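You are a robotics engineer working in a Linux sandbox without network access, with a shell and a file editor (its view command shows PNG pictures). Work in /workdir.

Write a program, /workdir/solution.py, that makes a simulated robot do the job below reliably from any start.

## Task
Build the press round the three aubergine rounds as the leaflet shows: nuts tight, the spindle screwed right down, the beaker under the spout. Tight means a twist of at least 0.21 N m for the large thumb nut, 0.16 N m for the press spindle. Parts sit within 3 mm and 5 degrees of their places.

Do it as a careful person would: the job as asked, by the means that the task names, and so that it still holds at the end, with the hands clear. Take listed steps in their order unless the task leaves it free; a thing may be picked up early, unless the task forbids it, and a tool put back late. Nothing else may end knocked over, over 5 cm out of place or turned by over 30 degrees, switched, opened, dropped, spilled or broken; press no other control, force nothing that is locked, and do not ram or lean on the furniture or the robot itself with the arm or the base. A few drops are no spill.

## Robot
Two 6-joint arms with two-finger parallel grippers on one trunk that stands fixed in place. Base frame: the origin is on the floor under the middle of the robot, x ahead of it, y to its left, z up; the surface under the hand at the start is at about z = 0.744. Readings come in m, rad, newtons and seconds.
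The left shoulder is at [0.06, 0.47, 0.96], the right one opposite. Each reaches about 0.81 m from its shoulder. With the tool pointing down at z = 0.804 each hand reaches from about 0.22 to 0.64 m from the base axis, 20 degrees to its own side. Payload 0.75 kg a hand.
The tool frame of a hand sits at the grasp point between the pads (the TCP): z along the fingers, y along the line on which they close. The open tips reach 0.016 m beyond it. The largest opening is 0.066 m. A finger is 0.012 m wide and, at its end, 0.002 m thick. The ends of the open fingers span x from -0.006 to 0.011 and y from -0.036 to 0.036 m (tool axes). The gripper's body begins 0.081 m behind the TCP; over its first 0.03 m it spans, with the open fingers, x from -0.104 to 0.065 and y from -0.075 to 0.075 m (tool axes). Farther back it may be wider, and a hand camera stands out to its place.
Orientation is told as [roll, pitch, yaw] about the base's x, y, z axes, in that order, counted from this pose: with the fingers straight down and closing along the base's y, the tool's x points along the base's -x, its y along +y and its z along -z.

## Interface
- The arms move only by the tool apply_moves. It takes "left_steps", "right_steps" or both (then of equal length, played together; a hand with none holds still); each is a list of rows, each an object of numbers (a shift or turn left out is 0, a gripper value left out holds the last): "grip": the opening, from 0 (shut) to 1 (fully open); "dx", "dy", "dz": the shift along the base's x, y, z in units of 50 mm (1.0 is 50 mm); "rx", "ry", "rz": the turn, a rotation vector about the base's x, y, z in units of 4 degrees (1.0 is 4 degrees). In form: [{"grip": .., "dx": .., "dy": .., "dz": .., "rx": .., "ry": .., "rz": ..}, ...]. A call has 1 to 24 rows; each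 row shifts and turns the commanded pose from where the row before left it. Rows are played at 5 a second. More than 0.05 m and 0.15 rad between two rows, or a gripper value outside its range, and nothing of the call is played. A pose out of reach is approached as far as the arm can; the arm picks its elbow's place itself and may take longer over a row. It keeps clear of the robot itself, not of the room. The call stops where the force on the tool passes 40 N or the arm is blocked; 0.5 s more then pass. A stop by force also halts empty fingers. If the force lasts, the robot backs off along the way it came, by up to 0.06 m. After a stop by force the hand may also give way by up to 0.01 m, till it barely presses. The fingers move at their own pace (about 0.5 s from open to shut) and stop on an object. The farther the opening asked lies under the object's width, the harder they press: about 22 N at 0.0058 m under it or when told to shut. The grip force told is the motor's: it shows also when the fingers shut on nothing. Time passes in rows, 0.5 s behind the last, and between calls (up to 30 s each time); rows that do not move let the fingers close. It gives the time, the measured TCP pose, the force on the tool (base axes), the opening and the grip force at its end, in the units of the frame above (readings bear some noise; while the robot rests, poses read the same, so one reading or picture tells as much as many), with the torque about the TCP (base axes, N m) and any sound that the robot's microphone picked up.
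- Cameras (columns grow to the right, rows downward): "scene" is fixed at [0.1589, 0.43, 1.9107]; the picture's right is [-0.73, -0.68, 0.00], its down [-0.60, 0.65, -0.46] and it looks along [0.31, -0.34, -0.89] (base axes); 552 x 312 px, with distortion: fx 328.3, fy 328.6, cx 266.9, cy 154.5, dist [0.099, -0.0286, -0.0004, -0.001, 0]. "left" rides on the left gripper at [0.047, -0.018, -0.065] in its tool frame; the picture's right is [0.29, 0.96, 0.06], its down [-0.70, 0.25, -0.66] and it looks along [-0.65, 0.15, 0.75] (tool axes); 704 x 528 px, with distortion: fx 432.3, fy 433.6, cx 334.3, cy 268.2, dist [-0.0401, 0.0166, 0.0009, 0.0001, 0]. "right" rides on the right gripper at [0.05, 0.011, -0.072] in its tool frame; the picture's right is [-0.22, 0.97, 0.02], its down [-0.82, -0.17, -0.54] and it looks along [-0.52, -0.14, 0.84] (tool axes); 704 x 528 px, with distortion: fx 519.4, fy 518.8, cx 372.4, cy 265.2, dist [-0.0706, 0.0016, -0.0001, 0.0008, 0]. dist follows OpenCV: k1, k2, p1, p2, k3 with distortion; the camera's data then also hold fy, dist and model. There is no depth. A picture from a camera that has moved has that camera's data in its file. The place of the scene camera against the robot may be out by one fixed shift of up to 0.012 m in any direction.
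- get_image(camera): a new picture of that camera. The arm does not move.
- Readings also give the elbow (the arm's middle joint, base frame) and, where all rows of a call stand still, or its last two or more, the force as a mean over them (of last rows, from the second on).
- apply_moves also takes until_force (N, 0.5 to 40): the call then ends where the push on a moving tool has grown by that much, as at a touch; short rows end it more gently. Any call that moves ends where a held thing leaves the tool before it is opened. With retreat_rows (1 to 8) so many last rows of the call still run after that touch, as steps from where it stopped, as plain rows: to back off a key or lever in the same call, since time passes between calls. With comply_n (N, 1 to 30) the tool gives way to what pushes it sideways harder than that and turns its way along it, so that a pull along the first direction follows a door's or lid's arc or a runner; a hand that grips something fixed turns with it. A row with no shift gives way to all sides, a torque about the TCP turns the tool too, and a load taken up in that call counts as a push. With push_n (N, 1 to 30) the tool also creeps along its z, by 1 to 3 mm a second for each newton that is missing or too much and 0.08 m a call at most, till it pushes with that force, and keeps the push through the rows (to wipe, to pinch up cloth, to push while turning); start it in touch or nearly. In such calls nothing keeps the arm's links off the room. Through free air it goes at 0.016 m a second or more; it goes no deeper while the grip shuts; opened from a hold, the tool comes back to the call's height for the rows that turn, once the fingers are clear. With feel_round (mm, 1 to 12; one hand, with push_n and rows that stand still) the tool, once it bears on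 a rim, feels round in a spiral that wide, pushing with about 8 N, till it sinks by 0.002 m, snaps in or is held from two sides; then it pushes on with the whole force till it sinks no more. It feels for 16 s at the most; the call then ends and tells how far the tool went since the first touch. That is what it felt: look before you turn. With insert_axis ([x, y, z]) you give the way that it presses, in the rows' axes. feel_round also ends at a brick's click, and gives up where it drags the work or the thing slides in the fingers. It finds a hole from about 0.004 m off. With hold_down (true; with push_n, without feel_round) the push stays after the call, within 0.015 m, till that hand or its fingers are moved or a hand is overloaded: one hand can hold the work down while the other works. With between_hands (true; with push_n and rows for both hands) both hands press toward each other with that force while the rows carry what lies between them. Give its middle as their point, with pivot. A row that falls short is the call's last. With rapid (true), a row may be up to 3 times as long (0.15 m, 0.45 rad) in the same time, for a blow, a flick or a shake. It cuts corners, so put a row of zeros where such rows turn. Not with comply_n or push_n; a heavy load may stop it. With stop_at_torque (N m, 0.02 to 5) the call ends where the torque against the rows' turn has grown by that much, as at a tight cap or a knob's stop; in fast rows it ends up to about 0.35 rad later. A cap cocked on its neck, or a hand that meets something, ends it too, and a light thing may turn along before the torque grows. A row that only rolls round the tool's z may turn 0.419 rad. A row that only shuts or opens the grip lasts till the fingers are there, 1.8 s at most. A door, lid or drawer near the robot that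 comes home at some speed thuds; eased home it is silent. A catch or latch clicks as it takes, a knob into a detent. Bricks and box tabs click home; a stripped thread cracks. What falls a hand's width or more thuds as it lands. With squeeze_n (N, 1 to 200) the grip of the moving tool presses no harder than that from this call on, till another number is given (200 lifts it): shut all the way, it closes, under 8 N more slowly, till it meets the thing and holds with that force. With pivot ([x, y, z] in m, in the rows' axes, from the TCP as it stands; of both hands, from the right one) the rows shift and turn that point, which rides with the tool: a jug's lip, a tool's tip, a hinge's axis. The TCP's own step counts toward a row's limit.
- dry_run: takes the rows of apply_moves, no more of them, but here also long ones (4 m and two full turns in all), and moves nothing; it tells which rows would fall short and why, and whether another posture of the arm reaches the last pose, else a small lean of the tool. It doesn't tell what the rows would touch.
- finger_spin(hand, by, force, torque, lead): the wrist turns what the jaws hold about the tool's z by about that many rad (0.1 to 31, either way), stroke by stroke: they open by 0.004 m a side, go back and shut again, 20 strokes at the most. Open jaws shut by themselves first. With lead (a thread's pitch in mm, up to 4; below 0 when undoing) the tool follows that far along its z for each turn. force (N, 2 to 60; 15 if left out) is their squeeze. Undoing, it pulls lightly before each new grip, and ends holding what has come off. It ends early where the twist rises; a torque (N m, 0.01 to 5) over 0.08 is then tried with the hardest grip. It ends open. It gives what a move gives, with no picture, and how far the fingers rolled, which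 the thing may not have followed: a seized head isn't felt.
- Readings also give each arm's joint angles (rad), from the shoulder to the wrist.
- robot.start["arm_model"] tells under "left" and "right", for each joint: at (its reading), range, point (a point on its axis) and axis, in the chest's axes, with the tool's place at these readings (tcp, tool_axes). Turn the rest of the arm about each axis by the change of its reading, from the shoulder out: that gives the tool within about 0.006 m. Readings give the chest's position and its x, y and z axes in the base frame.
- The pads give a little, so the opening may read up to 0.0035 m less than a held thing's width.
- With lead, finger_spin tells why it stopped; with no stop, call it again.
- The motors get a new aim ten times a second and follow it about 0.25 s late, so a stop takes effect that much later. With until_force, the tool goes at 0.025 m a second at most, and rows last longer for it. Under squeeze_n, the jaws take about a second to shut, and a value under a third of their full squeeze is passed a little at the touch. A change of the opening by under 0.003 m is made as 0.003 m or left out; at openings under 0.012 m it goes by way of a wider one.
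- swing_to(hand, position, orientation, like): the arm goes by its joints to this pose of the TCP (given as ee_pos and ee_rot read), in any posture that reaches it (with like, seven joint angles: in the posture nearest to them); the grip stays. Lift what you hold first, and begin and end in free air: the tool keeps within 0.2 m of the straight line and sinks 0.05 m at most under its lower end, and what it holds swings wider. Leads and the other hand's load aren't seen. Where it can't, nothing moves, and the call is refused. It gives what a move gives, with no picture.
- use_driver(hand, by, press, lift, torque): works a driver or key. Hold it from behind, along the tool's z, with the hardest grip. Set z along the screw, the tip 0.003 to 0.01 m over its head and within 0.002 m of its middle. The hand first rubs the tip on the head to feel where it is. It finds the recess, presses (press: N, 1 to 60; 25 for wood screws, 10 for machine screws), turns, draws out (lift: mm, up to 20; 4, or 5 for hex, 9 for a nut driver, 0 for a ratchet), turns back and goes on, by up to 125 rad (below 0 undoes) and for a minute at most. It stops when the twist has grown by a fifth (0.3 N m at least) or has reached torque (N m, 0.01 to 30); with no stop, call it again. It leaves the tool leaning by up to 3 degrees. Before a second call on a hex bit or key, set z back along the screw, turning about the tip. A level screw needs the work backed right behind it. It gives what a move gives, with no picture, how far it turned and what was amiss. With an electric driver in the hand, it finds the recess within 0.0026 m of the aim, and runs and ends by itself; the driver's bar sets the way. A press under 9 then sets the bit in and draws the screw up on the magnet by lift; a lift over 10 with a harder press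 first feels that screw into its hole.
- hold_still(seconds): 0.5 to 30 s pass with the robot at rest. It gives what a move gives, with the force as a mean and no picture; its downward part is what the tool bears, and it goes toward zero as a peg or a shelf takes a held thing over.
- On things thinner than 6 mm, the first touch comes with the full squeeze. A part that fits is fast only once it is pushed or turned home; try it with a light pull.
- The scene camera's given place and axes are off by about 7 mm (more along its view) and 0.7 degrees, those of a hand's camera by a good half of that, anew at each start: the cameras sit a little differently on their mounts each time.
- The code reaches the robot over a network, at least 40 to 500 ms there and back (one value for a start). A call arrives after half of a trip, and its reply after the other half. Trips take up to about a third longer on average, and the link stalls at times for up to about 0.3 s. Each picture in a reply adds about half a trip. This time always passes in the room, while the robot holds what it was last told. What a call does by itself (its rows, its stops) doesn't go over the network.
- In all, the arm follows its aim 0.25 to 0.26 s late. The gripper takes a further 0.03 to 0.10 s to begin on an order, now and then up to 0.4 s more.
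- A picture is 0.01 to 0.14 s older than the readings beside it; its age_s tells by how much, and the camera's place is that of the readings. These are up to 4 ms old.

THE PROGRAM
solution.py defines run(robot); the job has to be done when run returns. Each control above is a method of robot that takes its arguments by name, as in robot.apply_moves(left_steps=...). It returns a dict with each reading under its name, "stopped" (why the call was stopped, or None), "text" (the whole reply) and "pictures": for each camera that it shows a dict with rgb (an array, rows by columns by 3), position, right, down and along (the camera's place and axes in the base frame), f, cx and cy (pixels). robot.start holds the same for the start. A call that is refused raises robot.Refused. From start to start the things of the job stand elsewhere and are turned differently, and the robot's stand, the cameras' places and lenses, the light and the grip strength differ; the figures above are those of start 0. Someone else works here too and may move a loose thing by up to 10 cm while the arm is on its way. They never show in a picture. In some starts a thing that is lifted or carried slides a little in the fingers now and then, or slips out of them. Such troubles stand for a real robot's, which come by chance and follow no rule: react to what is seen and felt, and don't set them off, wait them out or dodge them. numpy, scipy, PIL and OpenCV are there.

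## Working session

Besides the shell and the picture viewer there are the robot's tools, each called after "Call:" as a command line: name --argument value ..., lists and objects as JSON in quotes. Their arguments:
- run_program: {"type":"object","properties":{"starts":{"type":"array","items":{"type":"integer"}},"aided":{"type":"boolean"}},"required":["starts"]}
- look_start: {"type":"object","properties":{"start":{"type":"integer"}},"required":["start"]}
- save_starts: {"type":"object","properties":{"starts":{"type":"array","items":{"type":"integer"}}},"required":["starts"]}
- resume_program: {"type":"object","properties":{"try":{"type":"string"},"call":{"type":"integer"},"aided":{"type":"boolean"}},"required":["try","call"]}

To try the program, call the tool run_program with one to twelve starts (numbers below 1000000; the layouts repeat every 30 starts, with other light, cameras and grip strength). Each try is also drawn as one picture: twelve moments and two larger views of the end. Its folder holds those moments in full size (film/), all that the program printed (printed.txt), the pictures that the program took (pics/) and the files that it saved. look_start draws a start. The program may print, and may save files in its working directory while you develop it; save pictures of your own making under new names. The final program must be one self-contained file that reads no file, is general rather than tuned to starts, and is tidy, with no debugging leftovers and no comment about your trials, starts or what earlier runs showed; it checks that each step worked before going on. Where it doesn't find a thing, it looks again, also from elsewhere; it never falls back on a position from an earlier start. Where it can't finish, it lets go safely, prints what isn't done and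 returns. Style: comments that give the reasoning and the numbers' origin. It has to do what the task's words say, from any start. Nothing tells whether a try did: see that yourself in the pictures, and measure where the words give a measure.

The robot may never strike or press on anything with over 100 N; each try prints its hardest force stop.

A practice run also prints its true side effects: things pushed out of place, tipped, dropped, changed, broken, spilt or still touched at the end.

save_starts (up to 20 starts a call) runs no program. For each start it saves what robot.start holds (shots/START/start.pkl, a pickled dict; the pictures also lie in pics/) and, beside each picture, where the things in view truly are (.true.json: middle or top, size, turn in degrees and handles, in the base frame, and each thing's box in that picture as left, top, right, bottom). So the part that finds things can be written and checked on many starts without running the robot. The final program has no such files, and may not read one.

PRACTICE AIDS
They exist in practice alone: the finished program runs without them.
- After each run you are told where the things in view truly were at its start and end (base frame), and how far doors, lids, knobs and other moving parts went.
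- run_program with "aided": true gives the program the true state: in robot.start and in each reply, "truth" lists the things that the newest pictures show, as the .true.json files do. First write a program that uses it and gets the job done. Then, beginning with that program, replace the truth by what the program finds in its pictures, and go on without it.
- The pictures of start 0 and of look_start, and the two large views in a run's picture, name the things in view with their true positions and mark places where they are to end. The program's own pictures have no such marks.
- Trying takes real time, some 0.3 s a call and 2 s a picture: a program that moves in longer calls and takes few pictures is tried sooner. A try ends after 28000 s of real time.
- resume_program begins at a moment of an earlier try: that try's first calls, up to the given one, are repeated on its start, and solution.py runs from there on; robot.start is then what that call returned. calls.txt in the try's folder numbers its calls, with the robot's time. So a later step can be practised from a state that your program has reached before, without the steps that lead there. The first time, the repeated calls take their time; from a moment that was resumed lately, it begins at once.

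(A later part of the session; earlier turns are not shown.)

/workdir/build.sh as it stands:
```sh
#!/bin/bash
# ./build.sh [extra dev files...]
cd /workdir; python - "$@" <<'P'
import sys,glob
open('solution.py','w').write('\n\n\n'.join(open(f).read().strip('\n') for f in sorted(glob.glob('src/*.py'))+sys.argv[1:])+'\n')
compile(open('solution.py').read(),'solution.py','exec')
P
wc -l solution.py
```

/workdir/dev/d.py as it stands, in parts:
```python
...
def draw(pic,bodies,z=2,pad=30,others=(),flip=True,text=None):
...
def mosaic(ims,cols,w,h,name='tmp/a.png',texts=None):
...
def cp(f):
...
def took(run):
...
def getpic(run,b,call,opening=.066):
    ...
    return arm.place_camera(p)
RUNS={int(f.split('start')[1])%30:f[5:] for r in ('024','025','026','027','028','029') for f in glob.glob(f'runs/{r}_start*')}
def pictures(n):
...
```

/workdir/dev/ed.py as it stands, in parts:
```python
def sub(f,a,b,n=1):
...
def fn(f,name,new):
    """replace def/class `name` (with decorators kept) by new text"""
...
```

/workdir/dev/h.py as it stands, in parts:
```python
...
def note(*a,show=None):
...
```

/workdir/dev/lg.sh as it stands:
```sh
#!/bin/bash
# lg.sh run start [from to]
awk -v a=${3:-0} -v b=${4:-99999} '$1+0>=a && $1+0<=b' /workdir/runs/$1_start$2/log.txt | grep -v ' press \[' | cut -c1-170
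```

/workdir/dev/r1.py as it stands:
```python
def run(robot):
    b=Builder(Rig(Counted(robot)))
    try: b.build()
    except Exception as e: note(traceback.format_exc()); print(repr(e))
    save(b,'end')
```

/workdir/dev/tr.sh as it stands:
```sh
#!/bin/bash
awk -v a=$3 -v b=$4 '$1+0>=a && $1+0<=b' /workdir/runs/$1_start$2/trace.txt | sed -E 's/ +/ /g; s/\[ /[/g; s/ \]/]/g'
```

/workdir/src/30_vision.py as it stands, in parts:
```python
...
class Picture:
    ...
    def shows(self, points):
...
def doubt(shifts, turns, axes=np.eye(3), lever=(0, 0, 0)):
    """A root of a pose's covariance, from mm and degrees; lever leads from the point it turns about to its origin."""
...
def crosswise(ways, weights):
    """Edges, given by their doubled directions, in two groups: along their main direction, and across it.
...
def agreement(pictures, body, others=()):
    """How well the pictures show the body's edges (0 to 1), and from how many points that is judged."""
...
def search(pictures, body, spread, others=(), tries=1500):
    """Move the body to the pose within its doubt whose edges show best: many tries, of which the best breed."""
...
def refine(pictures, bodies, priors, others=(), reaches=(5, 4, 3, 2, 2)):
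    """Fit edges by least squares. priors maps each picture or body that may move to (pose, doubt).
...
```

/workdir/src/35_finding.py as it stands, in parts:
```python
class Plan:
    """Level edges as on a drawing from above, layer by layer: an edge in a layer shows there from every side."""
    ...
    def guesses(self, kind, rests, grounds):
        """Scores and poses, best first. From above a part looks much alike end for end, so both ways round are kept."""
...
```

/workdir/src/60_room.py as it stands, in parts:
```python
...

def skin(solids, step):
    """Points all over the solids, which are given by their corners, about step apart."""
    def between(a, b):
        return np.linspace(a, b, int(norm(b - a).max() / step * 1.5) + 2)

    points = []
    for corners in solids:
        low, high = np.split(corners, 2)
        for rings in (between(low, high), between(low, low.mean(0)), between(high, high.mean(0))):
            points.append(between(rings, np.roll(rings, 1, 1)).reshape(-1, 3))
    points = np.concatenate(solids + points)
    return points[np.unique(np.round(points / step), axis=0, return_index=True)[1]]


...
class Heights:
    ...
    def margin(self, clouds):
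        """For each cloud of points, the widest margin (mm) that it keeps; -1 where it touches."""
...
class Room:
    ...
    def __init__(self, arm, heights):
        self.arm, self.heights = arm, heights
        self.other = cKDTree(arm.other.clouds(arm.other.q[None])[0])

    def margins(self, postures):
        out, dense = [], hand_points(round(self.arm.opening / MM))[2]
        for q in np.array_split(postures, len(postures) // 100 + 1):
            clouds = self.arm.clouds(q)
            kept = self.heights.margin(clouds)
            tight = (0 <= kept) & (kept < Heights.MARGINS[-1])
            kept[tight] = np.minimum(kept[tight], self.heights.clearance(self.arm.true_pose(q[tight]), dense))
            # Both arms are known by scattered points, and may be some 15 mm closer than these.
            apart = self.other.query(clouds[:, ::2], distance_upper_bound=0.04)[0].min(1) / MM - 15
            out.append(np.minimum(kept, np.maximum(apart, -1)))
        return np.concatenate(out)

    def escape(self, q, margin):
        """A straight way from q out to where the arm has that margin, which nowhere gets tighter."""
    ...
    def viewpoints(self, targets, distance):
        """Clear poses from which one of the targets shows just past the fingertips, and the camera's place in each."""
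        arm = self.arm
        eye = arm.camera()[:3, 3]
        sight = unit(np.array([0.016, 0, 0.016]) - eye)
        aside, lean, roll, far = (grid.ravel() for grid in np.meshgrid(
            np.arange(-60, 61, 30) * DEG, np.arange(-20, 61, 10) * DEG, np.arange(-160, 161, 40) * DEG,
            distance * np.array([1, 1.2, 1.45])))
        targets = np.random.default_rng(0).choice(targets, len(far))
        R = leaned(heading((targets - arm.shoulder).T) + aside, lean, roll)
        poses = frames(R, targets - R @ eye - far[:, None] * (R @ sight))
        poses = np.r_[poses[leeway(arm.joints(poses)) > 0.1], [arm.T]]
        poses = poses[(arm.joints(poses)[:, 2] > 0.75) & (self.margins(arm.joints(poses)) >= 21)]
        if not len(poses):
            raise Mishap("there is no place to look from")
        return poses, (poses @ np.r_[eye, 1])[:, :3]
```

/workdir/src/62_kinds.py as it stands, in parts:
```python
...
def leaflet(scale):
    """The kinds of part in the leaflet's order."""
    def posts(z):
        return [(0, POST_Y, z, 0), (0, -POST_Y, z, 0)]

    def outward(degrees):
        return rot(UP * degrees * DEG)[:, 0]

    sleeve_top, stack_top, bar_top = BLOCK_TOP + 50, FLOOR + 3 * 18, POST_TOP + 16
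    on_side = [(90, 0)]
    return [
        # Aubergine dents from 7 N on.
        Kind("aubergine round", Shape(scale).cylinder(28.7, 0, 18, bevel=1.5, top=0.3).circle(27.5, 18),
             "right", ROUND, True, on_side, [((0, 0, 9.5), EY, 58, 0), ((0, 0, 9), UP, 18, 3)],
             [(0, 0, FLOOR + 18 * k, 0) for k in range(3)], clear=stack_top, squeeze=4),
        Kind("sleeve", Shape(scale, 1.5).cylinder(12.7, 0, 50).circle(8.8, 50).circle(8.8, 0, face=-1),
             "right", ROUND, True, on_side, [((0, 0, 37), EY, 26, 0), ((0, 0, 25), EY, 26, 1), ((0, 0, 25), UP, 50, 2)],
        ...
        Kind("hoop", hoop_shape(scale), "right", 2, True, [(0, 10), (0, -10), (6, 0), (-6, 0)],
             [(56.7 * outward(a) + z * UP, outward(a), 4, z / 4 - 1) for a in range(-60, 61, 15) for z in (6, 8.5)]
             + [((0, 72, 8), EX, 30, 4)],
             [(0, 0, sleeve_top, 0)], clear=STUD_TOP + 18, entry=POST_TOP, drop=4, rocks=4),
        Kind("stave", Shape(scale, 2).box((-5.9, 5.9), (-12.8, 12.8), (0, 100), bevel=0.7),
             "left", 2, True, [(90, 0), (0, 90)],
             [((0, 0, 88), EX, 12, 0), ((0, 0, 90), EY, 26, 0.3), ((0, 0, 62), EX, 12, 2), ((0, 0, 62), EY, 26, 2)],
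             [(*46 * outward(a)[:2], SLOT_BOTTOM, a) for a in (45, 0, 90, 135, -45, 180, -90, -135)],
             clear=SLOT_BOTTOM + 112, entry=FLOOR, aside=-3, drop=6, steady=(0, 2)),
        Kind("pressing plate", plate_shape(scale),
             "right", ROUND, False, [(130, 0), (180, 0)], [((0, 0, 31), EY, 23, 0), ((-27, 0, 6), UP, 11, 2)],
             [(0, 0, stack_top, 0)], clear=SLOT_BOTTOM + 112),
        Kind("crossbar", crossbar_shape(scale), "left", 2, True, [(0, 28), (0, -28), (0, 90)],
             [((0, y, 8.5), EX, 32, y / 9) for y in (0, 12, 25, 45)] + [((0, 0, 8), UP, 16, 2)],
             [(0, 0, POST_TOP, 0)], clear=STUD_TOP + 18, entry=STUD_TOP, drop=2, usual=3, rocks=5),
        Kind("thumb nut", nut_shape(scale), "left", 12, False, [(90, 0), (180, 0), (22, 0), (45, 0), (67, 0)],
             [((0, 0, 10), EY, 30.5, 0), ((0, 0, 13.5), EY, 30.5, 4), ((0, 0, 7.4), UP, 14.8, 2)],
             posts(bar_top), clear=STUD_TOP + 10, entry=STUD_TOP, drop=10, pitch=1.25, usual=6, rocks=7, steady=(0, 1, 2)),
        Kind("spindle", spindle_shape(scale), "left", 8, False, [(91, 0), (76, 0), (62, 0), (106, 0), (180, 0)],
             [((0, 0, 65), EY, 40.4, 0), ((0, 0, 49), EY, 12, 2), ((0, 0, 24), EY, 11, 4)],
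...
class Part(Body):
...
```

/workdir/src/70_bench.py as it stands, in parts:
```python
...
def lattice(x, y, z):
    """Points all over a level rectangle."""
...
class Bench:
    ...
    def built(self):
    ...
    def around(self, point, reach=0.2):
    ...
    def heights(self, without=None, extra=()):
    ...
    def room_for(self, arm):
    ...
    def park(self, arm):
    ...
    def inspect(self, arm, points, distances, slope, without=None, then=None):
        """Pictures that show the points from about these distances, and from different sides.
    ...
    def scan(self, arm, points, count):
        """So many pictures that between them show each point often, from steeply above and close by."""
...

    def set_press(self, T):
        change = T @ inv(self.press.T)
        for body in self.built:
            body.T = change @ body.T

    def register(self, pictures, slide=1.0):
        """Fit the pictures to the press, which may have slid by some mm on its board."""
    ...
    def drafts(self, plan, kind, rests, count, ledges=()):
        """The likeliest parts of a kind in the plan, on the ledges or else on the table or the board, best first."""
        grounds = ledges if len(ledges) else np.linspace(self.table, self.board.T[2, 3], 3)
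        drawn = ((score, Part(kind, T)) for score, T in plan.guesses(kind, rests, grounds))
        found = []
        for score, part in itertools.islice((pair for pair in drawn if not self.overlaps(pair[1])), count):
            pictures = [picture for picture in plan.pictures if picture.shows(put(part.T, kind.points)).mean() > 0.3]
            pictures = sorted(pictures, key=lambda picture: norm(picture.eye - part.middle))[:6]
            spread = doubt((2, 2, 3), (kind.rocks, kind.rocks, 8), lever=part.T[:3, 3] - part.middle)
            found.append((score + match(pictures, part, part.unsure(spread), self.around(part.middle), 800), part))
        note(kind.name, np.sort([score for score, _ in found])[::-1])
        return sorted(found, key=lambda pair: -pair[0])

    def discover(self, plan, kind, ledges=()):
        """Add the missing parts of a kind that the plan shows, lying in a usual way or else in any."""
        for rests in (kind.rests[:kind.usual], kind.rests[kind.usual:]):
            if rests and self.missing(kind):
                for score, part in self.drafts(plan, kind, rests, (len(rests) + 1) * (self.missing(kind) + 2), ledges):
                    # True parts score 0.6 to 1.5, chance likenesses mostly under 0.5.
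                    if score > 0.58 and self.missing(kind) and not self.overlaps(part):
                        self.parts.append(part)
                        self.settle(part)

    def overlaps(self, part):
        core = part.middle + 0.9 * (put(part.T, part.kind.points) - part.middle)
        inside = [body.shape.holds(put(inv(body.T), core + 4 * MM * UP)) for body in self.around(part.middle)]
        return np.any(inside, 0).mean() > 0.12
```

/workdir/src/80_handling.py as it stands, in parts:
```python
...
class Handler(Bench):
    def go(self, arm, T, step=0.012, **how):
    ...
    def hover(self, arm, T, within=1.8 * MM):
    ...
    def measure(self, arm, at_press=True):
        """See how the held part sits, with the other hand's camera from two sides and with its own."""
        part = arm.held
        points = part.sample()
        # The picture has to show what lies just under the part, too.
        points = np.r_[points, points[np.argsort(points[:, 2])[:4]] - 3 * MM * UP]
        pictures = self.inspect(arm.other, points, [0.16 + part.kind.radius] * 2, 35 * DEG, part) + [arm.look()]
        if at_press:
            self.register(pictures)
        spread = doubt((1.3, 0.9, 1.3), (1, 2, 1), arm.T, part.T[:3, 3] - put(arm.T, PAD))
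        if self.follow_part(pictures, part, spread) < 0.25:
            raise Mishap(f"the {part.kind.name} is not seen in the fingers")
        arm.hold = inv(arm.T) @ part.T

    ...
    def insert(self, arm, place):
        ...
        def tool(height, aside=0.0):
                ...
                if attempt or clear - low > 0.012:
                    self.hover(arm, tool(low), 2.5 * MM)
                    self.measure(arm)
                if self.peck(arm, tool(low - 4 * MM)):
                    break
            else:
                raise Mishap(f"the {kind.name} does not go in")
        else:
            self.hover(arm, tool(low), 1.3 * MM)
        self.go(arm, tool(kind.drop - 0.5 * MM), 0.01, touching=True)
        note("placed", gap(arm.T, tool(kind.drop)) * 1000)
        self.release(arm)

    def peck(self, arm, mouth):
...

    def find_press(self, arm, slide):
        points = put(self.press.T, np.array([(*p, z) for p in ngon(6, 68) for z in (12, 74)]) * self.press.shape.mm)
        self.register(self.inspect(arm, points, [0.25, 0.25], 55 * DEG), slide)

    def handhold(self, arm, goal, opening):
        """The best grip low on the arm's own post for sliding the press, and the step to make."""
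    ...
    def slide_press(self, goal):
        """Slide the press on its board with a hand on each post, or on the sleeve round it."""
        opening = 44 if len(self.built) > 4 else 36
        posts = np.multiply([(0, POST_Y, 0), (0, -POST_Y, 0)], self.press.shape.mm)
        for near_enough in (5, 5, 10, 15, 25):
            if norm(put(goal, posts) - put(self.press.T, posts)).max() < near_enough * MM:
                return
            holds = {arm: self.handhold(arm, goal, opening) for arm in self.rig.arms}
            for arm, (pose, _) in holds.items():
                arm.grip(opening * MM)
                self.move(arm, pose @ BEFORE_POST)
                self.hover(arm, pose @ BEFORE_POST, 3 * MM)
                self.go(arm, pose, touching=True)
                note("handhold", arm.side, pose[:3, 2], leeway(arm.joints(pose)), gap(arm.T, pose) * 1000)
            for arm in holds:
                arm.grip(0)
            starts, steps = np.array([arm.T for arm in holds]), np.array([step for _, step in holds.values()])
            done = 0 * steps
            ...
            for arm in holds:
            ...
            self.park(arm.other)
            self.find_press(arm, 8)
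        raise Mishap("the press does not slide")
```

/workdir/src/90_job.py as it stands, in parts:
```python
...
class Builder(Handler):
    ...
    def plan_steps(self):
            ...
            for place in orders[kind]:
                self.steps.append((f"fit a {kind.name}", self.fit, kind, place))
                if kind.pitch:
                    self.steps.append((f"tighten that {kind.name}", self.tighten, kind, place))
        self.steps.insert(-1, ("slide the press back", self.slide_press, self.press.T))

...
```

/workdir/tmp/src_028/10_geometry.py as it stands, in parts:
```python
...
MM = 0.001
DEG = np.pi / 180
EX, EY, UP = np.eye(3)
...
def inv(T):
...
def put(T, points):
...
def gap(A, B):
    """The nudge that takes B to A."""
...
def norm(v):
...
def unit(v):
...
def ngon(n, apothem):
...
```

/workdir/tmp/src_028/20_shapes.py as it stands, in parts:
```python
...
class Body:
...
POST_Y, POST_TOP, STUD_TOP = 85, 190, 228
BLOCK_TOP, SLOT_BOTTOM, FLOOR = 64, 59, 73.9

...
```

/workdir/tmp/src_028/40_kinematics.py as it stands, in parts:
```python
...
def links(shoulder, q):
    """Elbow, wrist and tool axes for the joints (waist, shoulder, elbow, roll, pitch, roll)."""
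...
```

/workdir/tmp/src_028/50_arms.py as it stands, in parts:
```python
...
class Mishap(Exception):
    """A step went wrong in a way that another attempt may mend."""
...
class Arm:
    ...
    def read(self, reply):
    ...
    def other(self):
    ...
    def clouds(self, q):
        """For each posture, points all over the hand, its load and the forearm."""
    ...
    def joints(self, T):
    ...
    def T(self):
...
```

```bash
cd /workdir && cat > dev/u1.py <<'E'
exec(open('dev/d.py').read())
np.set_printoptions(precision=2)
b=cp('030_start2/end'); print(b.press.T[:3,:3]@b.press.T[:3,:3].T)
for n in (1,3):
    b=cp(f'030_start{n}/end'); a=b.rig.right; r=b.room_for(a); c=a.clouds(a.q[None])
    print(n,a.q,a.T[:3,3],a.T[:3,2],'margins',r.margins(a.q[None]),r.heights.margin(c),r.other.query(c[0])[0].min(),'left',a.other.T[:3,3],a.other.T[:3,2],a.other.T[:3,0])
    for m in (21,12,6): print(m,r.escape(a.q,m) is not None)
E
python dev/u1.py; dev/tr.sh 030 5 104 116 | cut -c1-200; dev/lg.sh 030 5 89 125;  dev/lg.sh 030 1 87 125
```

```text
[[ 0.9  -0.08  0.  ]
 [-0.08  0.89 -0.  ]
 [ 0.   -0.    0.67]]
1 [ 1.3   0.56  1.2  -0.84  1.4   0.98] [ 0.34 -0.02  1.  ] [ 0.75 -0.17 -0.64] margins [3.4] [21.] 0.018395521596072835 left [ 0.46 -0.03  0.92] [ 0.17 -0.47 -0.87] [-0.3   0.81 -0.5 ]
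21 False
12 False
6 False
3 [ 1.28  0.7   0.98 -0.77  0.94  1.02] [0.35 0.11 0.99] [ 0.68  0.34 -0.64] margins [4.9] [21.] 0.01881558305969669 left [0.46 0.15 0.91] [ 0.11 -0.04 -0.99] [ 0.92 -0.37  0.12]
21 False
12 False
6 False
105 270 l 5 F 1 [-2.01 0.35 -1.64 3.25 5.96 -2.99] dq [-2.77 -0.1 5.19 -3.78 -1.7 1.82] way [-1 -1 -1 -1 1 1] q [-1.2 0.61 1.54 0.87 1.41 -2.22] F [1.4, -0.2, -7.2] [-0.32, -0.01, -0.3] 42.2
105 270 r 4 F 1 [0.9 -0.33 -3.14 -3.66 -1.28 -6.26] dq [0.47 4.51 1.41 3.28 -8.79 -3.47] way [-1 -1 1 -1 1 -1] q [0.62 0.72 1.47 1.23 0.75 -1.87] F [12.7, 11.7, -7.3] [-0.02, -0.13, -0.34] 42.6
106 276 l 24 F 1 [0.36 -0.79 1.55 7.98 -2.34 -0.52] dq [-9.84 -2.64 -3.14 6.74 0.88 -8.78] way [1 -1 1 -1 -1 1] q [0.33 -0.44 1.94 0.06 1.63 0.32] F [10.2, 2.1, 4.8] [0.1, -0.07, 0.04] 42.2
108 282 r 21 F 1 [-0.55 2.8 -0.36 0.28 -1.17 4.26] dq [3.27 6.74 -9.97 0.24 2. -2.08] way [1 1 -1 -1 -1 1] q [1.09 0.56 1.34 -0.43 0.82 -1.28] F [-6.5, -14.4, -0.1] [-0.12, 0.1, -0.09] 66.1
110 287 r 19 F 1 [0.59 -1.24 -0.69 -0.24 6.68 3.57] dq [-4.05 -4.45 6.92 2.35 -9.85 -1.53] way [1 1 1 -1 -1 -1] q [1.34 0.62 1.54 -1.44 0.71 -2.32] F [0.5, 4.3, 5.4] [-0.05, -0.07, -0.3] 66.1
115 303 l 24 F 1 [0.18 -0.67 1.3 -8.05 1.68 2.14] dq [3.07 3.03 -6.61 -6.97 7.99 0.36] way [1 -1 1 -1 -1 1] q [0.34 -0.44 1.93 0.05 1.64 0.33] F [9.3, 2.2, 5.7] [-0.03, 0.41, 0.05] 36.1
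89 302s board [ 0.07  0.39  0.03  0.15 -0.08 -1.28] 
89 306s hoop [1.2  0.34 0.33 0.32 0.3  0.27] 
89 308s pressing plate [1.41 0.69 0.47 0.45 0.36 0.32] 
89 310s aubergine round [1.55 1.54 1.52 0.77 0.36 0.31 0.28 0.26 0.25 0.22] 
89 311s beaker [1.34 0.35 0.23 0.23 0.22 0.17] 
89 313s sleeve [1.42 1.4  0.58 0.47 0.41 0.39 0.38 0.36 0.36 0.35 0.32 0.32] 
89 313s CHECKPOINT survey 
89 313s NEXT build the press 
89 335s work places [20.42 18.2  15.63] 
89 336s CHECKPOINT 25 
89 336s NEXT draw the press nearer 
94 367s handhold left [ 0.59  0.49 -0.64] 0.346 [-2.31 -1.32  1.47 -1.27 -0.45  5.73] 
97 376s handhold right [ 0.    0.82 -0.57] 0.162 [ 0.    1.31 -2.32 -2.38  1.62 -0.19] 
100 411s slid [-114.4     2.87    0.    -69.03   20.99    0.  ] [-120.05    1.56    0.03  -67.83   16.65    0.02] [([15.8, -14.0, -9.9], 0.0152), ([15.4, 15.0, -7.4], 0.0
101 415s slid [-119.69    0.6    -0.    -72.09   19.64    0.  ] [-120.05    1.56    0.03  -67.83   16.65    0.02] [([15.7, -14.6, -9.6], 0.0152), ([15.7, 20.4, -7.8], 0.0
102 419s slid [-119.39    0.66   -0.    -71.78   19.75    0.  ] [-120.05    1.56    0.03  -67.83   16.65    0.02] [([-3.5, 12.2, 2.4], 0.0152), ([-14.0, -14.6, 7.0], 0.01
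114 458s SHORT ['left hand out of reach, approached as far as the arm canrow 1 (row 1: the arm would meet the other arm; short by 0.015 m and 0.0 rad)'] 
114 458s MISHAP swing_to was refused: it found no way there; nothing moved ['call', 'f', 'call', '_answer', 'persist', 'slide_press', 'move', 'follow', 'play', 'send', 'r
121 483s handhold left [ 0.59  0.49 -0.64] 0.354 [-2.03  0.11  0.18 -5.16  3.04  3.82] 
124 491s handhold right [-0.14  0.81 -0.57] 0.263 [-0.12 -0.21 -0.13 -0.48 -1.29  1.78] 
87 248s board [-0.47  0.53  0.04 -0.19  0.02  0.55] 
87 255s hoop [1.22 0.41 0.32 0.29 0.29 0.27] 
87 258s pressing plate [1.4  0.7  0.5  0.47 0.43 0.35] 
87 260s aubergine round [1.51 1.46 1.45 0.91 0.36 0.35 0.3  0.3  0.29 0.23] 
87 262s beaker [1.5  0.43 0.29 0.21 0.19 0.18] 
87 265s sleeve [1.29 1.26 0.55 0.46 0.43 0.41 0.41 0.39 0.37 0.36 0.32 0.29] 
87 265s CHECKPOINT survey 
87 265s NEXT build the press 
87 277s work places [42.82 26.74 23.37] 
87 277s CHECKPOINT 25 
87 277s NEXT draw the press nearer 
91 304s handhold left [ 0.72  0.26 -0.64] 0.237 [-2.11 -0.8   0.11 -0.08  1.2   1.19] 
94 311s handhold right [-0.14  0.81 -0.57] 0.202 [-0.27  0.4   0.36 -4.09  0.07 -3.97] 
97 334s slid [-111.2    11.72    0.    -70.84   23.9    -0.  ] [-118.98    9.43    0.02  -66.22   20.97    0.05] [([17.8, -19.0, -8.3], 0.0152), ([17.5, 12.6, -8.6], 0.01
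98 337s slid [-117.88   10.75    0.    -72.27   24.76   -0.  ] [-118.98    9.43    0.02  -66.22   20.97    0.05] [([18.5, -18.5, -7.8], 0.0152), ([-20.5, -2.7, 1.7], 0.01
99 340s slid [-117.98   10.85    0.    -72.17   25.05   -0.  ] [-118.98    9.43    0.02  -66.22   20.97    0.05] [([9.3, -18.6, -5.2], 0.0152), ([18.0, 9.7, -9.3], 0.0124
110 374s MISHAP the left arm has no way to get there ['persist', 'slide_press', 'move'] 
116 398s handhold left [ 0.59  0.49 -0.64] 0.303 [-1.57 -0.14  0.63 -3.69 -0.83 -0.52] 
119 405s handhold right [-0.28  0.77 -0.57] 0.298 [-0.74 -0.79  1.12  5.42 -3.23 -4.1 ] 
122 413s slid [0.   0.   0.   0.1  0.23 0.  ] [-2.58 -2.29  0.03  5.15  0.59  0.06] [([-4.2, 18.9, 1.6], 0.0152), ([-23.4, -10.3, 6.3], 0.0148)] 
123 416s slid [-0.21  0.08  0.    2.4   1.31 -0.  ] [-2.58 -2.29  0.03  5.15  0.59  0.06] [([-4.6, 21.8, 1.9], 0.0152), ([-26.3, -12.5, 6.9], 0.0148)] 
124 419s slid [-0.4   0.1   0.    2.34  1.18 -0.  ] [-2.58 -2.29  0.03  5.15  0.59  0.06] [([10.8, -22.4, -5.9], 0.0152), ([21.3, 12.1, -8.3], 0.0148)] 
```

View /workdir/runs/030_start1/film.png

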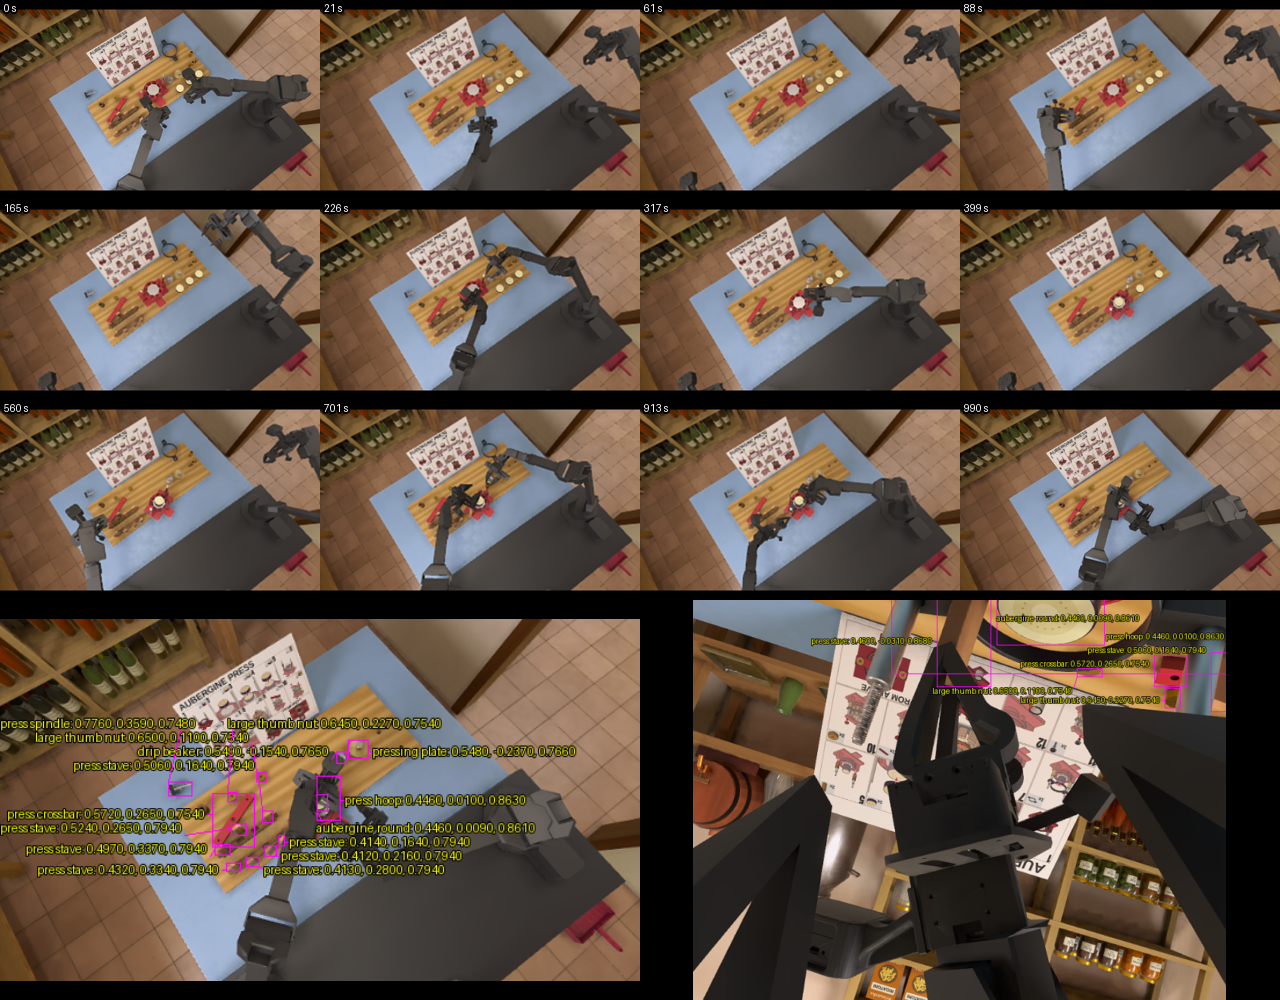

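```bash
cd /workdir && cat > dev/lg.sh <<'E'
#!/bin/bash
# lg.sh run start [from to] [exclude-regex]
awk -v a=${3:-0} -v b=${4:-99999} '$1+0>=a && $1+0<=b' /workdir/runs/$1_start$2/log.txt | sed -E 's/ +/ /g; s/\[ /[/g; s/ \]/]/g; s/^([0-9]+) [0-9]+s/\1/; s/ v[0-9]+.jpg//' | grep -vE "${5:- press \[|CHECKP|glance|at grasp}" | cut -c1-${W:-130}
E
dev/lg.sh 030 0 305 345 'CHECKP|glance'; dev/lg.sh 030 3 130 185; grep hoop runs/030_start2/log.txt | head -4; grep -h checked runs/030_start*/log.txt | wc -l; for s in 0 1 2 3 5 7 21 22; do grep checked runs/030_start$s/log.txt | awk '{printf "%.1f/%.1f ", $4,$5}'; echo; done
```

```text
305 followed hoop [0.64] [-0.92 -0.55 0.95 -0.26 2.75 3.16]
307 plan hoop right 7.744 3.758 [-0.3 -0.53 -0.79] [0.3 0.53 -0.79] False 
310 at grasp [0.4 -0.52 -1.25 -1.79 -0.97 3.6] 
311 gripped 4.100 3.758 [-0.08 -0.25 -1.26 -2.55 -4.46 5.96] 
312 turn 1.133 
319 press [-0.3 -0.34 -0. -0. -0. -6.44] [0.34 0.16 0.35] [0.09 -0.14 0.2 -1.07 -0.67 0.08] [-0.06 -0.02 0.46 -0.32 0.72 0.88] [0.
319 press [-0.47 -0.3 -0. -0.01 -0. -9.26] [0.34 0.18 0.35] [-0.04 -0.18 0.18 -1.11 -0.26 -0.41] [-0.07 -0.15 0.49 -0.68 0.8 0.32]
319 press [-0.49 -0.28 -0. -0.01 -0. -9.97] [0.34 0.19 0.35] [-0.06 -0.19 0.18 -1.14 -0.2 -0.51] [-0.07 -0.14 0.48 -0.74 0.82 0.28
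319 press [-0.52 -0.3 -0. -0.01 -0. -10.18] [0.34 0.18 0.35] [-0.08 -0.2 0.18 -1.15 -0.15 -0.57] [-0.06 -0.14 0.46 -0.6 0.82 0.33]
319 MISHAP the press is not to be seen ['persist', 'fit', 'insert', 'measure', 'register', 'register', 'register', 'register'] 
327 followed hoop [0.53 0.5 0.47] [1.29 3.01 1.67 5.17 -40.25 -32.01]
339 followed hoop [0.66] [-0.21 -2.46 -3. 0.17 -8.39 -3.77]
341 plan hoop right 4.814 3.758 [-0.25 -0.43 -0.87] [0.13 -0.49 -0.86] False 
343 at grasp [-0.36 -1.06 -0.1 -1.61 8.11 -2.28] 
344 gripped 4.100 3.758 [-0.26 -0.97 -0.1 -1.01 5.75 -3.77] 
345 turn 1.314 
134 followed aubergine round [0.53 0.5 0.46] [0.51 0.73 0.56 5.06 -8.51 -2.37]
140 placed [-1.74 1.86 0.28 3.42 -5.59 1.33] 
148 followed aubergine round [0.74] [-1.63 2.14 0.19 2.14 -2.26 -0.01]
148 checked 2.695 0.178 [-0.68 2.6 0.19] 
148 MISHAP the aubergine round does not sit in its place ['persist', 'fit'] 
156 followed aubergine round [0.69] [0.23 -0.87 -0.6 -1.57 0.83 -0.64]
159 plan aubergine round left 0.614 54.352 [0. 0. -1.] [0. 0. -1.] False 
162 gripped 52.400 54.352 [0.2 0.07 -1.59 0.25 2.34 5.6] 
163 turn 0.305 
170 followed aubergine round [0.65] [-0.17 0.74 1.73 -2.29 -1.41 -0.05]
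175 placed [0.31 -0.93 0.39 -5.96 -2.34 2.86] 
183 followed aubergine round [0.77] [0.28 -1.31 0.2 2.71 -0.82 0.]
183 checked 1.371 0.162 [-0.24 -1.31 0.2] 
183 NEXT fit a aubergine round 
89 299s hoop [0.36 0.35 0.34 0.33 0.28 0.26] 
89 311s hoop [0.39 0.36 0.36 0.35 0.35 0.35 0.34 0.34 0.32 0.31 0.3  0.3  0.29 0.29 0.28] 
99 353s hoop [1.3  0.29 0.26 0.25 0.25 0.2 ] 
322 1124s NEXT fit a hoop 
73
0.3/0.1 1.4/0.2 0.9/0.3 0.4/0.9 1.2/0.1 0.6/0.1 1.4/0.4 1.3/0.6 1.6/2.3 1.0/12.0 
0.7/0.1 0.6/0.1 0.5/0.1 0.9/0.4 0.8/0.5 0.6/0.1 
1.0/0.1 1.5/0.1 0.4/0.2 0.5/0.1 0.7/0.1 0.7/0.2 1.3/0.6 1.6/0.9 1.4/3.0 1.9/14.9 
2.7/0.2 1.4/0.2 0.7/0.0 0.7/0.0 0.9/0.5 0.6/0.8 0.8/0.1 1.3/0.4 
0.4/0.2 0.4/0.1 1.1/0.1 0.7/0.1 0.8/0.4 0.8/0.0 1.2/0.4 1.3/0.1 1.5/0.0 
1.4/0.1 0.7/0.2 0.7/0.2 0.7/0.8 1.0/0.4 0.5/0.1 1.3/0.6 1.3/0.2 1.8/1.3 1.9/7.3 
0.7/0.2 0.9/0.1 0.7/0.1 0.7/0.6 0.6/0.3 0.9/0.1 1.1/0.9 1.1/0.0 1.5/0.0 4.2/0.0 
1.1/0.1 1.0/0.3 0.4/0.2 1.3/0.2 0.8/0.3 0.9/0.2 1.2/0.4 1.7/1.0 1.1/2.4 1.2/12.3 
```

```bash
cd /workdir && sed -i "s/'028','029')/'028','029','030')/" dev/d.py; cat > dev/u2.py <<'E'
exec(open('dev/d.py').read())
np.set_printoptions(precision=2)
b,P=pictures(2); P=[q for q in P if q.arm.side=='right'][7:19]; hoop=[p for p in b.parts if p.kind.name=='hoop'][0]
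print([(round(q.shows(put(hoop.T,hoop.kind.points)).mean(),2),round(agreement([q],hoop)[0],2)) for q in P])
ims=[draw(q,[hoop],1,0) for q in P[:9]]
b=cp('030_start0/19')
for c in sorted(took('030_start0')):
    if 312<c<=319: q=getpic('030_start0',b,c); ims.append(draw(q,[b.press],1,0,b.parts))
mosaic(ims,4,400,300)
b,_=pictures(2); b.parts=[]; s=b.board.shape.mm
points = put(b.board.T,np.r_[lattice((-160, 270), (90, 540), 5), lattice((-140, 20), (140, 410), 100)]*[s,-s,s])
plan=Plan(P,points,[b.board,b.press]); k=b.kinds[2]
print(hoop.T[:3,3],[(round(float(sc),2),T[:3,3],b.overlaps(Part(k,T))) for sc,T in plan.guesses(k,k.rests[:1],np.linspace(b.table,b.board.T[2,3],3))[:3]])
E
python dev/u2.py
```

```text
[(np.float64(0.62), np.float64(0.51)), (np.float64(0.49), np.float64(0.5)), (np.float64(1.0), np.float64(0.41)), (np.float64(0.82), np.float64(0.46)), (np.float64(1.0), np.float64(0.46)), (np.float64(0.63), np.float64(0.55)), (np.float64(0.42), np.float64(0.51)), (np.float64(0.62), np.float64(0.54)), (np.float64(0.27), np.float64(0.4)), (np.float64(0.91), np.float64(0.52)), (np.float64(0.98), np.float64(0.4)), (np.float64(0.88), np.float64(0.56))]
[ 0.7  -0.2   0.74] [(0.69, array([ 0.7 , -0.2 ,  0.74]), np.False_), (0.27, array([ 0.5 , -0.33,  0.73]), np.True_), (0.27, array([ 0.52, -0.29,  0.74]), np.False_)]
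```

View /workdir/tmp/a.png

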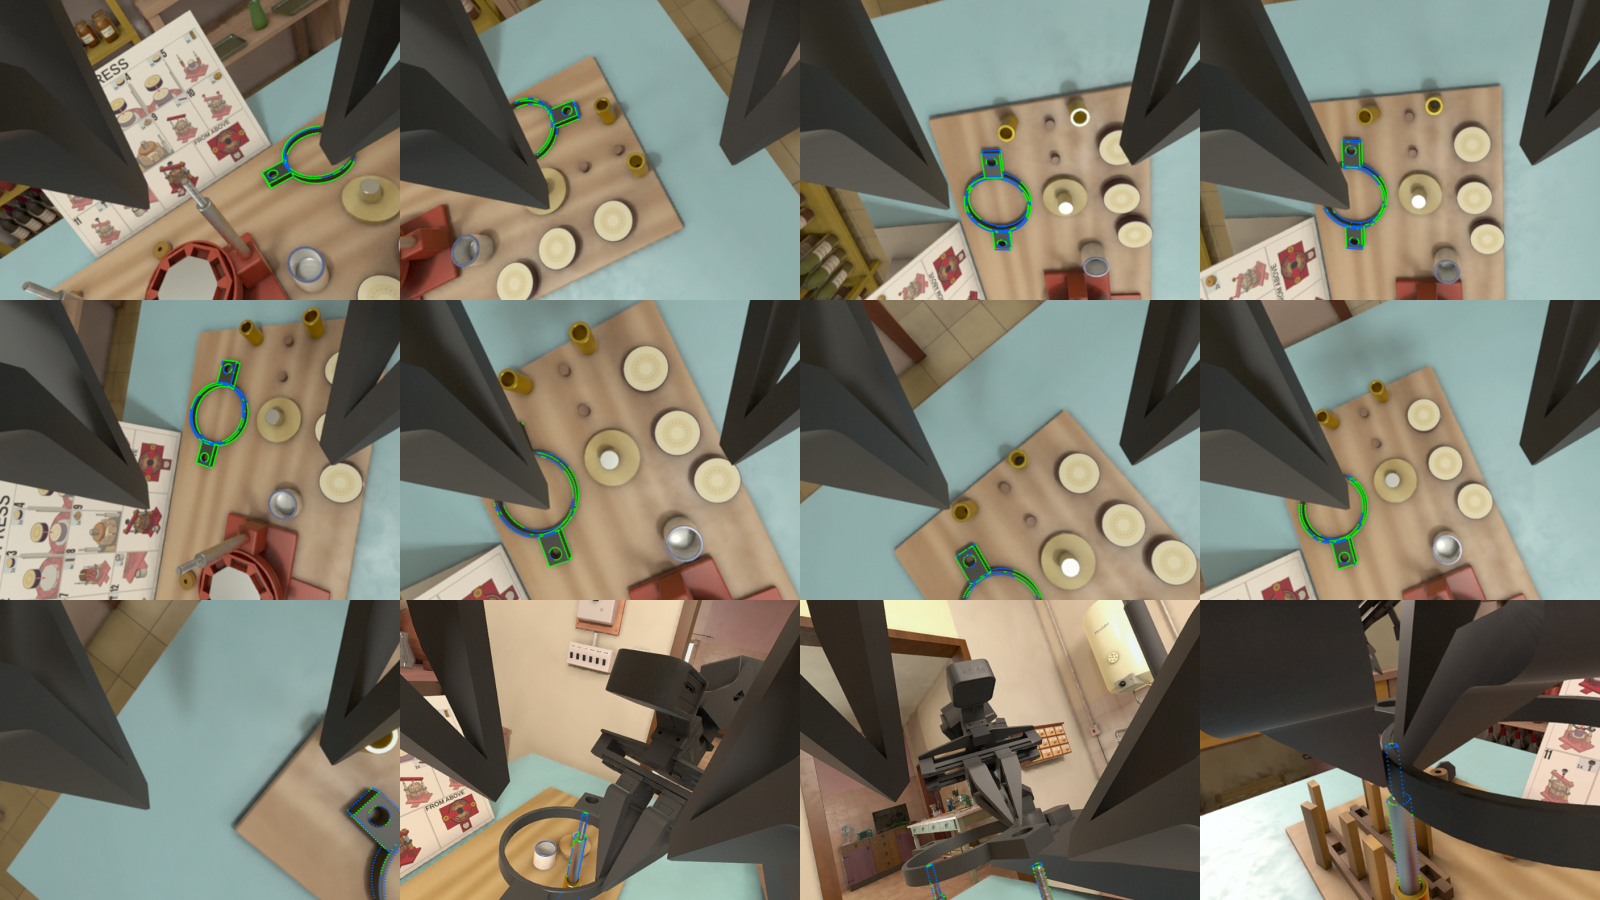

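```bash
cd /workdir && cat > tmp/e.py <<'E'
exec(open('dev/ed.py').read())
fn('70','set_press','''
    def set_press(self, T):
        for part in self.built[1:]:
            part.T = T @ inv(self.press.T) @ part.T
        self.press.T = T
''')
fn('70','register','''
    def register(self, pictures, slides=(1, 4)):
        """Fit the pictures to the press, which may have slid by so many mm on its board. Tells whether it shows."""
        others = self.around(self.press.T[:3, 3] + 0.1 * UP, 0.3)[2:]
        for slide in slides:
            seen, spread = Body(self.press.shape, self.press.T), doubt((slide, slide, 0.05), (0.01, 0.01, 0.4 * slide))
            search(pictures, seen, spread + doubt(0.7, 0.05), others, 1500 + 400 * slide)
            priors = {seen: (self.press.T, spread), **{picture: (picture.T, doubt(0.7, 0.15)) for picture in pictures}}
            refine(pictures, [seen], priors, others)
            note("press", gap(seen.T, self.press.T) * 1000, [agreement([p], seen, others)[0] for p in pictures], *[gap(p.T, priors[p][0]) * 1000 for p in pictures])
            if agreement(pictures, seen, others)[0] > 0.3:
                self.set_press(seen.T)
                return True
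            for picture in pictures:
                picture.T = priors[picture][0]
        return False

    def find_press(self, arm, slides):
        points = put(self.press.T, np.array([(*p, z) for p in ngon(6, 68) for z in (12, 74)]) * self.press.shape.mm)
        if not self.register(self.inspect(arm, points, [0.25, 0.25], 55 * DEG), slides):
            raise Mishap("the press is not to be seen")
''')
fn('80','find_press','')
sub('80','''        if at_press:
            self.register(pictures)
''','''        if at_press and not self.register(pictures):
            self.find_press(arm.other, (2, 8, 40))
''')
sub('80','''            self.find_press(arm, 8)
''','''            self.find_press(arm, (8, 40))
''')
sub('80','''        for near_enough in (5, 5, 10, 15, 25):''','''        for near_enough in (8, 8, 12, 18, 25):''')
sub('80','''            holds = {arm: self.handhold(arm, goal, opening) for arm in self.rig.arms}
''','''            holds = {arm: self.handhold(arm, goal, opening) for arm in self.rig.arms}
            self.park(self.rig.right)
''')
sub('70','''if not self.overlaps(pair[1])), count):''','''if not self.overlaps(pair[1], 10 * MM)), count):''')
sub('70','''and not self.overlaps(part):''','''and not self.overlaps(part, 4 * MM):''')
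sub('70','''    def overlaps(self, part):
''','''    def overlaps(self, part, lift):
        """Whether the part, even if it were so much higher, would lie within other things."""
''')
sub('70','core + 4 * MM * UP','core + lift * UP')
sub('20','BLOCK_TOP, SLOT_BOTTOM, FLOOR = 64, 59, 73.9','BLOCK_TOP, SLOT_BOTTOM, FLOOR = 64, 57.9, 73.9')
sub('62','''[(0, 0, stack_top, 0)], clear=SLOT_BOTTOM + 112),''','''[(0, 0, stack_top, 0)], clear=stave_top + 13, entry=stave_top),''')
sub('62','clear=SLOT_BOTTOM + 112, entry=FLOOR','clear=stave_top + 13, entry=FLOOR')
sub('62','''    sleeve_top, stack_top, bar_top = BLOCK_TOP + 50, FLOOR + 3 * 18, POST_TOP + 16''','''    sleeve_top, stack_top, stave_top, bar_top = BLOCK_TOP + 50, FLOOR + 3 * 18, SLOT_BOTTOM + 100, POST_TOP + 16''')
sub('80','''        else:
            self.hover(arm, tool(low), 1.3 * MM)
        self.go(arm, tool(kind.drop - 0.5 * MM), 0.01, touching=True)
        note("placed", gap(arm.T, tool(kind.drop)) * 1000)
''','''        # A part that nothing guides is set down anew till the hand has landed true.
        for _ in range(4):
            if not kind.drop:
                self.hover(arm, tool(3.3 * MM), 1.3 * MM)
            self.go(arm, tool(kind.drop - 0.5 * MM), 0.01, touching=True)
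            note("placed", gap(arm.T, tool(kind.drop)) * 1000)
            if kind.drop or norm(gap(arm.T, tool(0))[:2]) < 1.4 * MM:
                break
''')
# observer's clearance
sub('60','''        self.other = cKDTree(arm.other.clouds(arm.other.q[None])[0])
''','''        other = arm.other
        # The robot itself keeps its wrists farther apart than their shapes need.
        self.other = cKDTree(np.r_[other.clouds(other.q[None])[0], links(other.shoulder, other.q)[1] + 0.06 * AROUND])
        # Both arms are known by scattered points, and may be 20 mm closer than these. If they are that close
        # already, they still have to get apart.
        self.berth = min(20, self.apart(arm.clouds(arm.q[None]))[0] - 9)

    def apart(self, clouds):
        """How many mm each cloud keeps from the other arm, as far as it matters."""
        return self.other.query(clouds[:, ::2], distance_upper_bound=0.042)[0].min(1) / MM
''')
sub('60','''            # Both arms are known by scattered points, and may be some 15 mm closer than these.
            apart = self.other.query(clouds[:, ::2], distance_upper_bound=0.04)[0].min(1) / MM - 15
            out.append(np.minimum(kept, np.maximum(apart, -1)))
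''','''            out.append(np.minimum(kept, np.maximum(self.apart(clouds) - self.berth, -1)))
''')
sub('60','''def skin(solids, step):''','''AROUND = unit(np.array([way for way in itertools.product((-1.0, 0, 1), repeat=3) if any(way)]))


def skin(solids, step):''')
sub('60','''        if not len(poses):
            raise Mishap("there is no place to look from")
''','''        # The other hand needs room to go down with its load, and up again.
        for sink in (-0.03, 0.04, 0.08, 0.12) if arm.other.held else ():
            poses = poses[self.apart(arm.clouds(arm.joints(poses))[:, ::3] + sink * UP) > 30]
        if not len(poses):
            raise Mishap("there is no place to look from")
''')
sub('90','f"fit a {kind.name}"','f"fit {kind.name}"')
sub('90','f"tighten that {kind.name}"','f"tighten {kind.name}"')
E
python tmp/e.py; cat >> dev/u1.py <<'E'
    t=time.time(); print(len(r.viewpoints([a.other.held.middle],.2)[0]),time.time()-t, a.clouds(a.q[None]).shape)
E
python dev/u1.py | tail -10; ./build.sh dev/h.py dev/r1.py
```

```text
1 [ 1.3   0.56  1.2  -0.84  1.4   0.98] [ 0.34 -0.02  1.  ] [ 0.75 -0.17 -0.64] margins [9.] [21.] 0.018395521596072835 left [ 0.46 -0.03  0.92] [ 0.17 -0.47 -0.87] [-0.3   0.81 -0.5 ]
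21 True
12 True
6 True
186 0.09291505813598633 (1, 681, 3)
3 [ 1.28  0.7   0.98 -0.77  0.94  1.02] [0.35 0.11 0.99] [ 0.68  0.34 -0.64] margins [9.] [21.] 0.01881558305969669 left [0.46 0.15 0.91] [ 0.11 -0.04 -0.99] [ 0.92 -0.37  0.12]
21 True
12 True
6 True
57 0.03180646896362305 (1, 681, 3)
2269 solution.py
```

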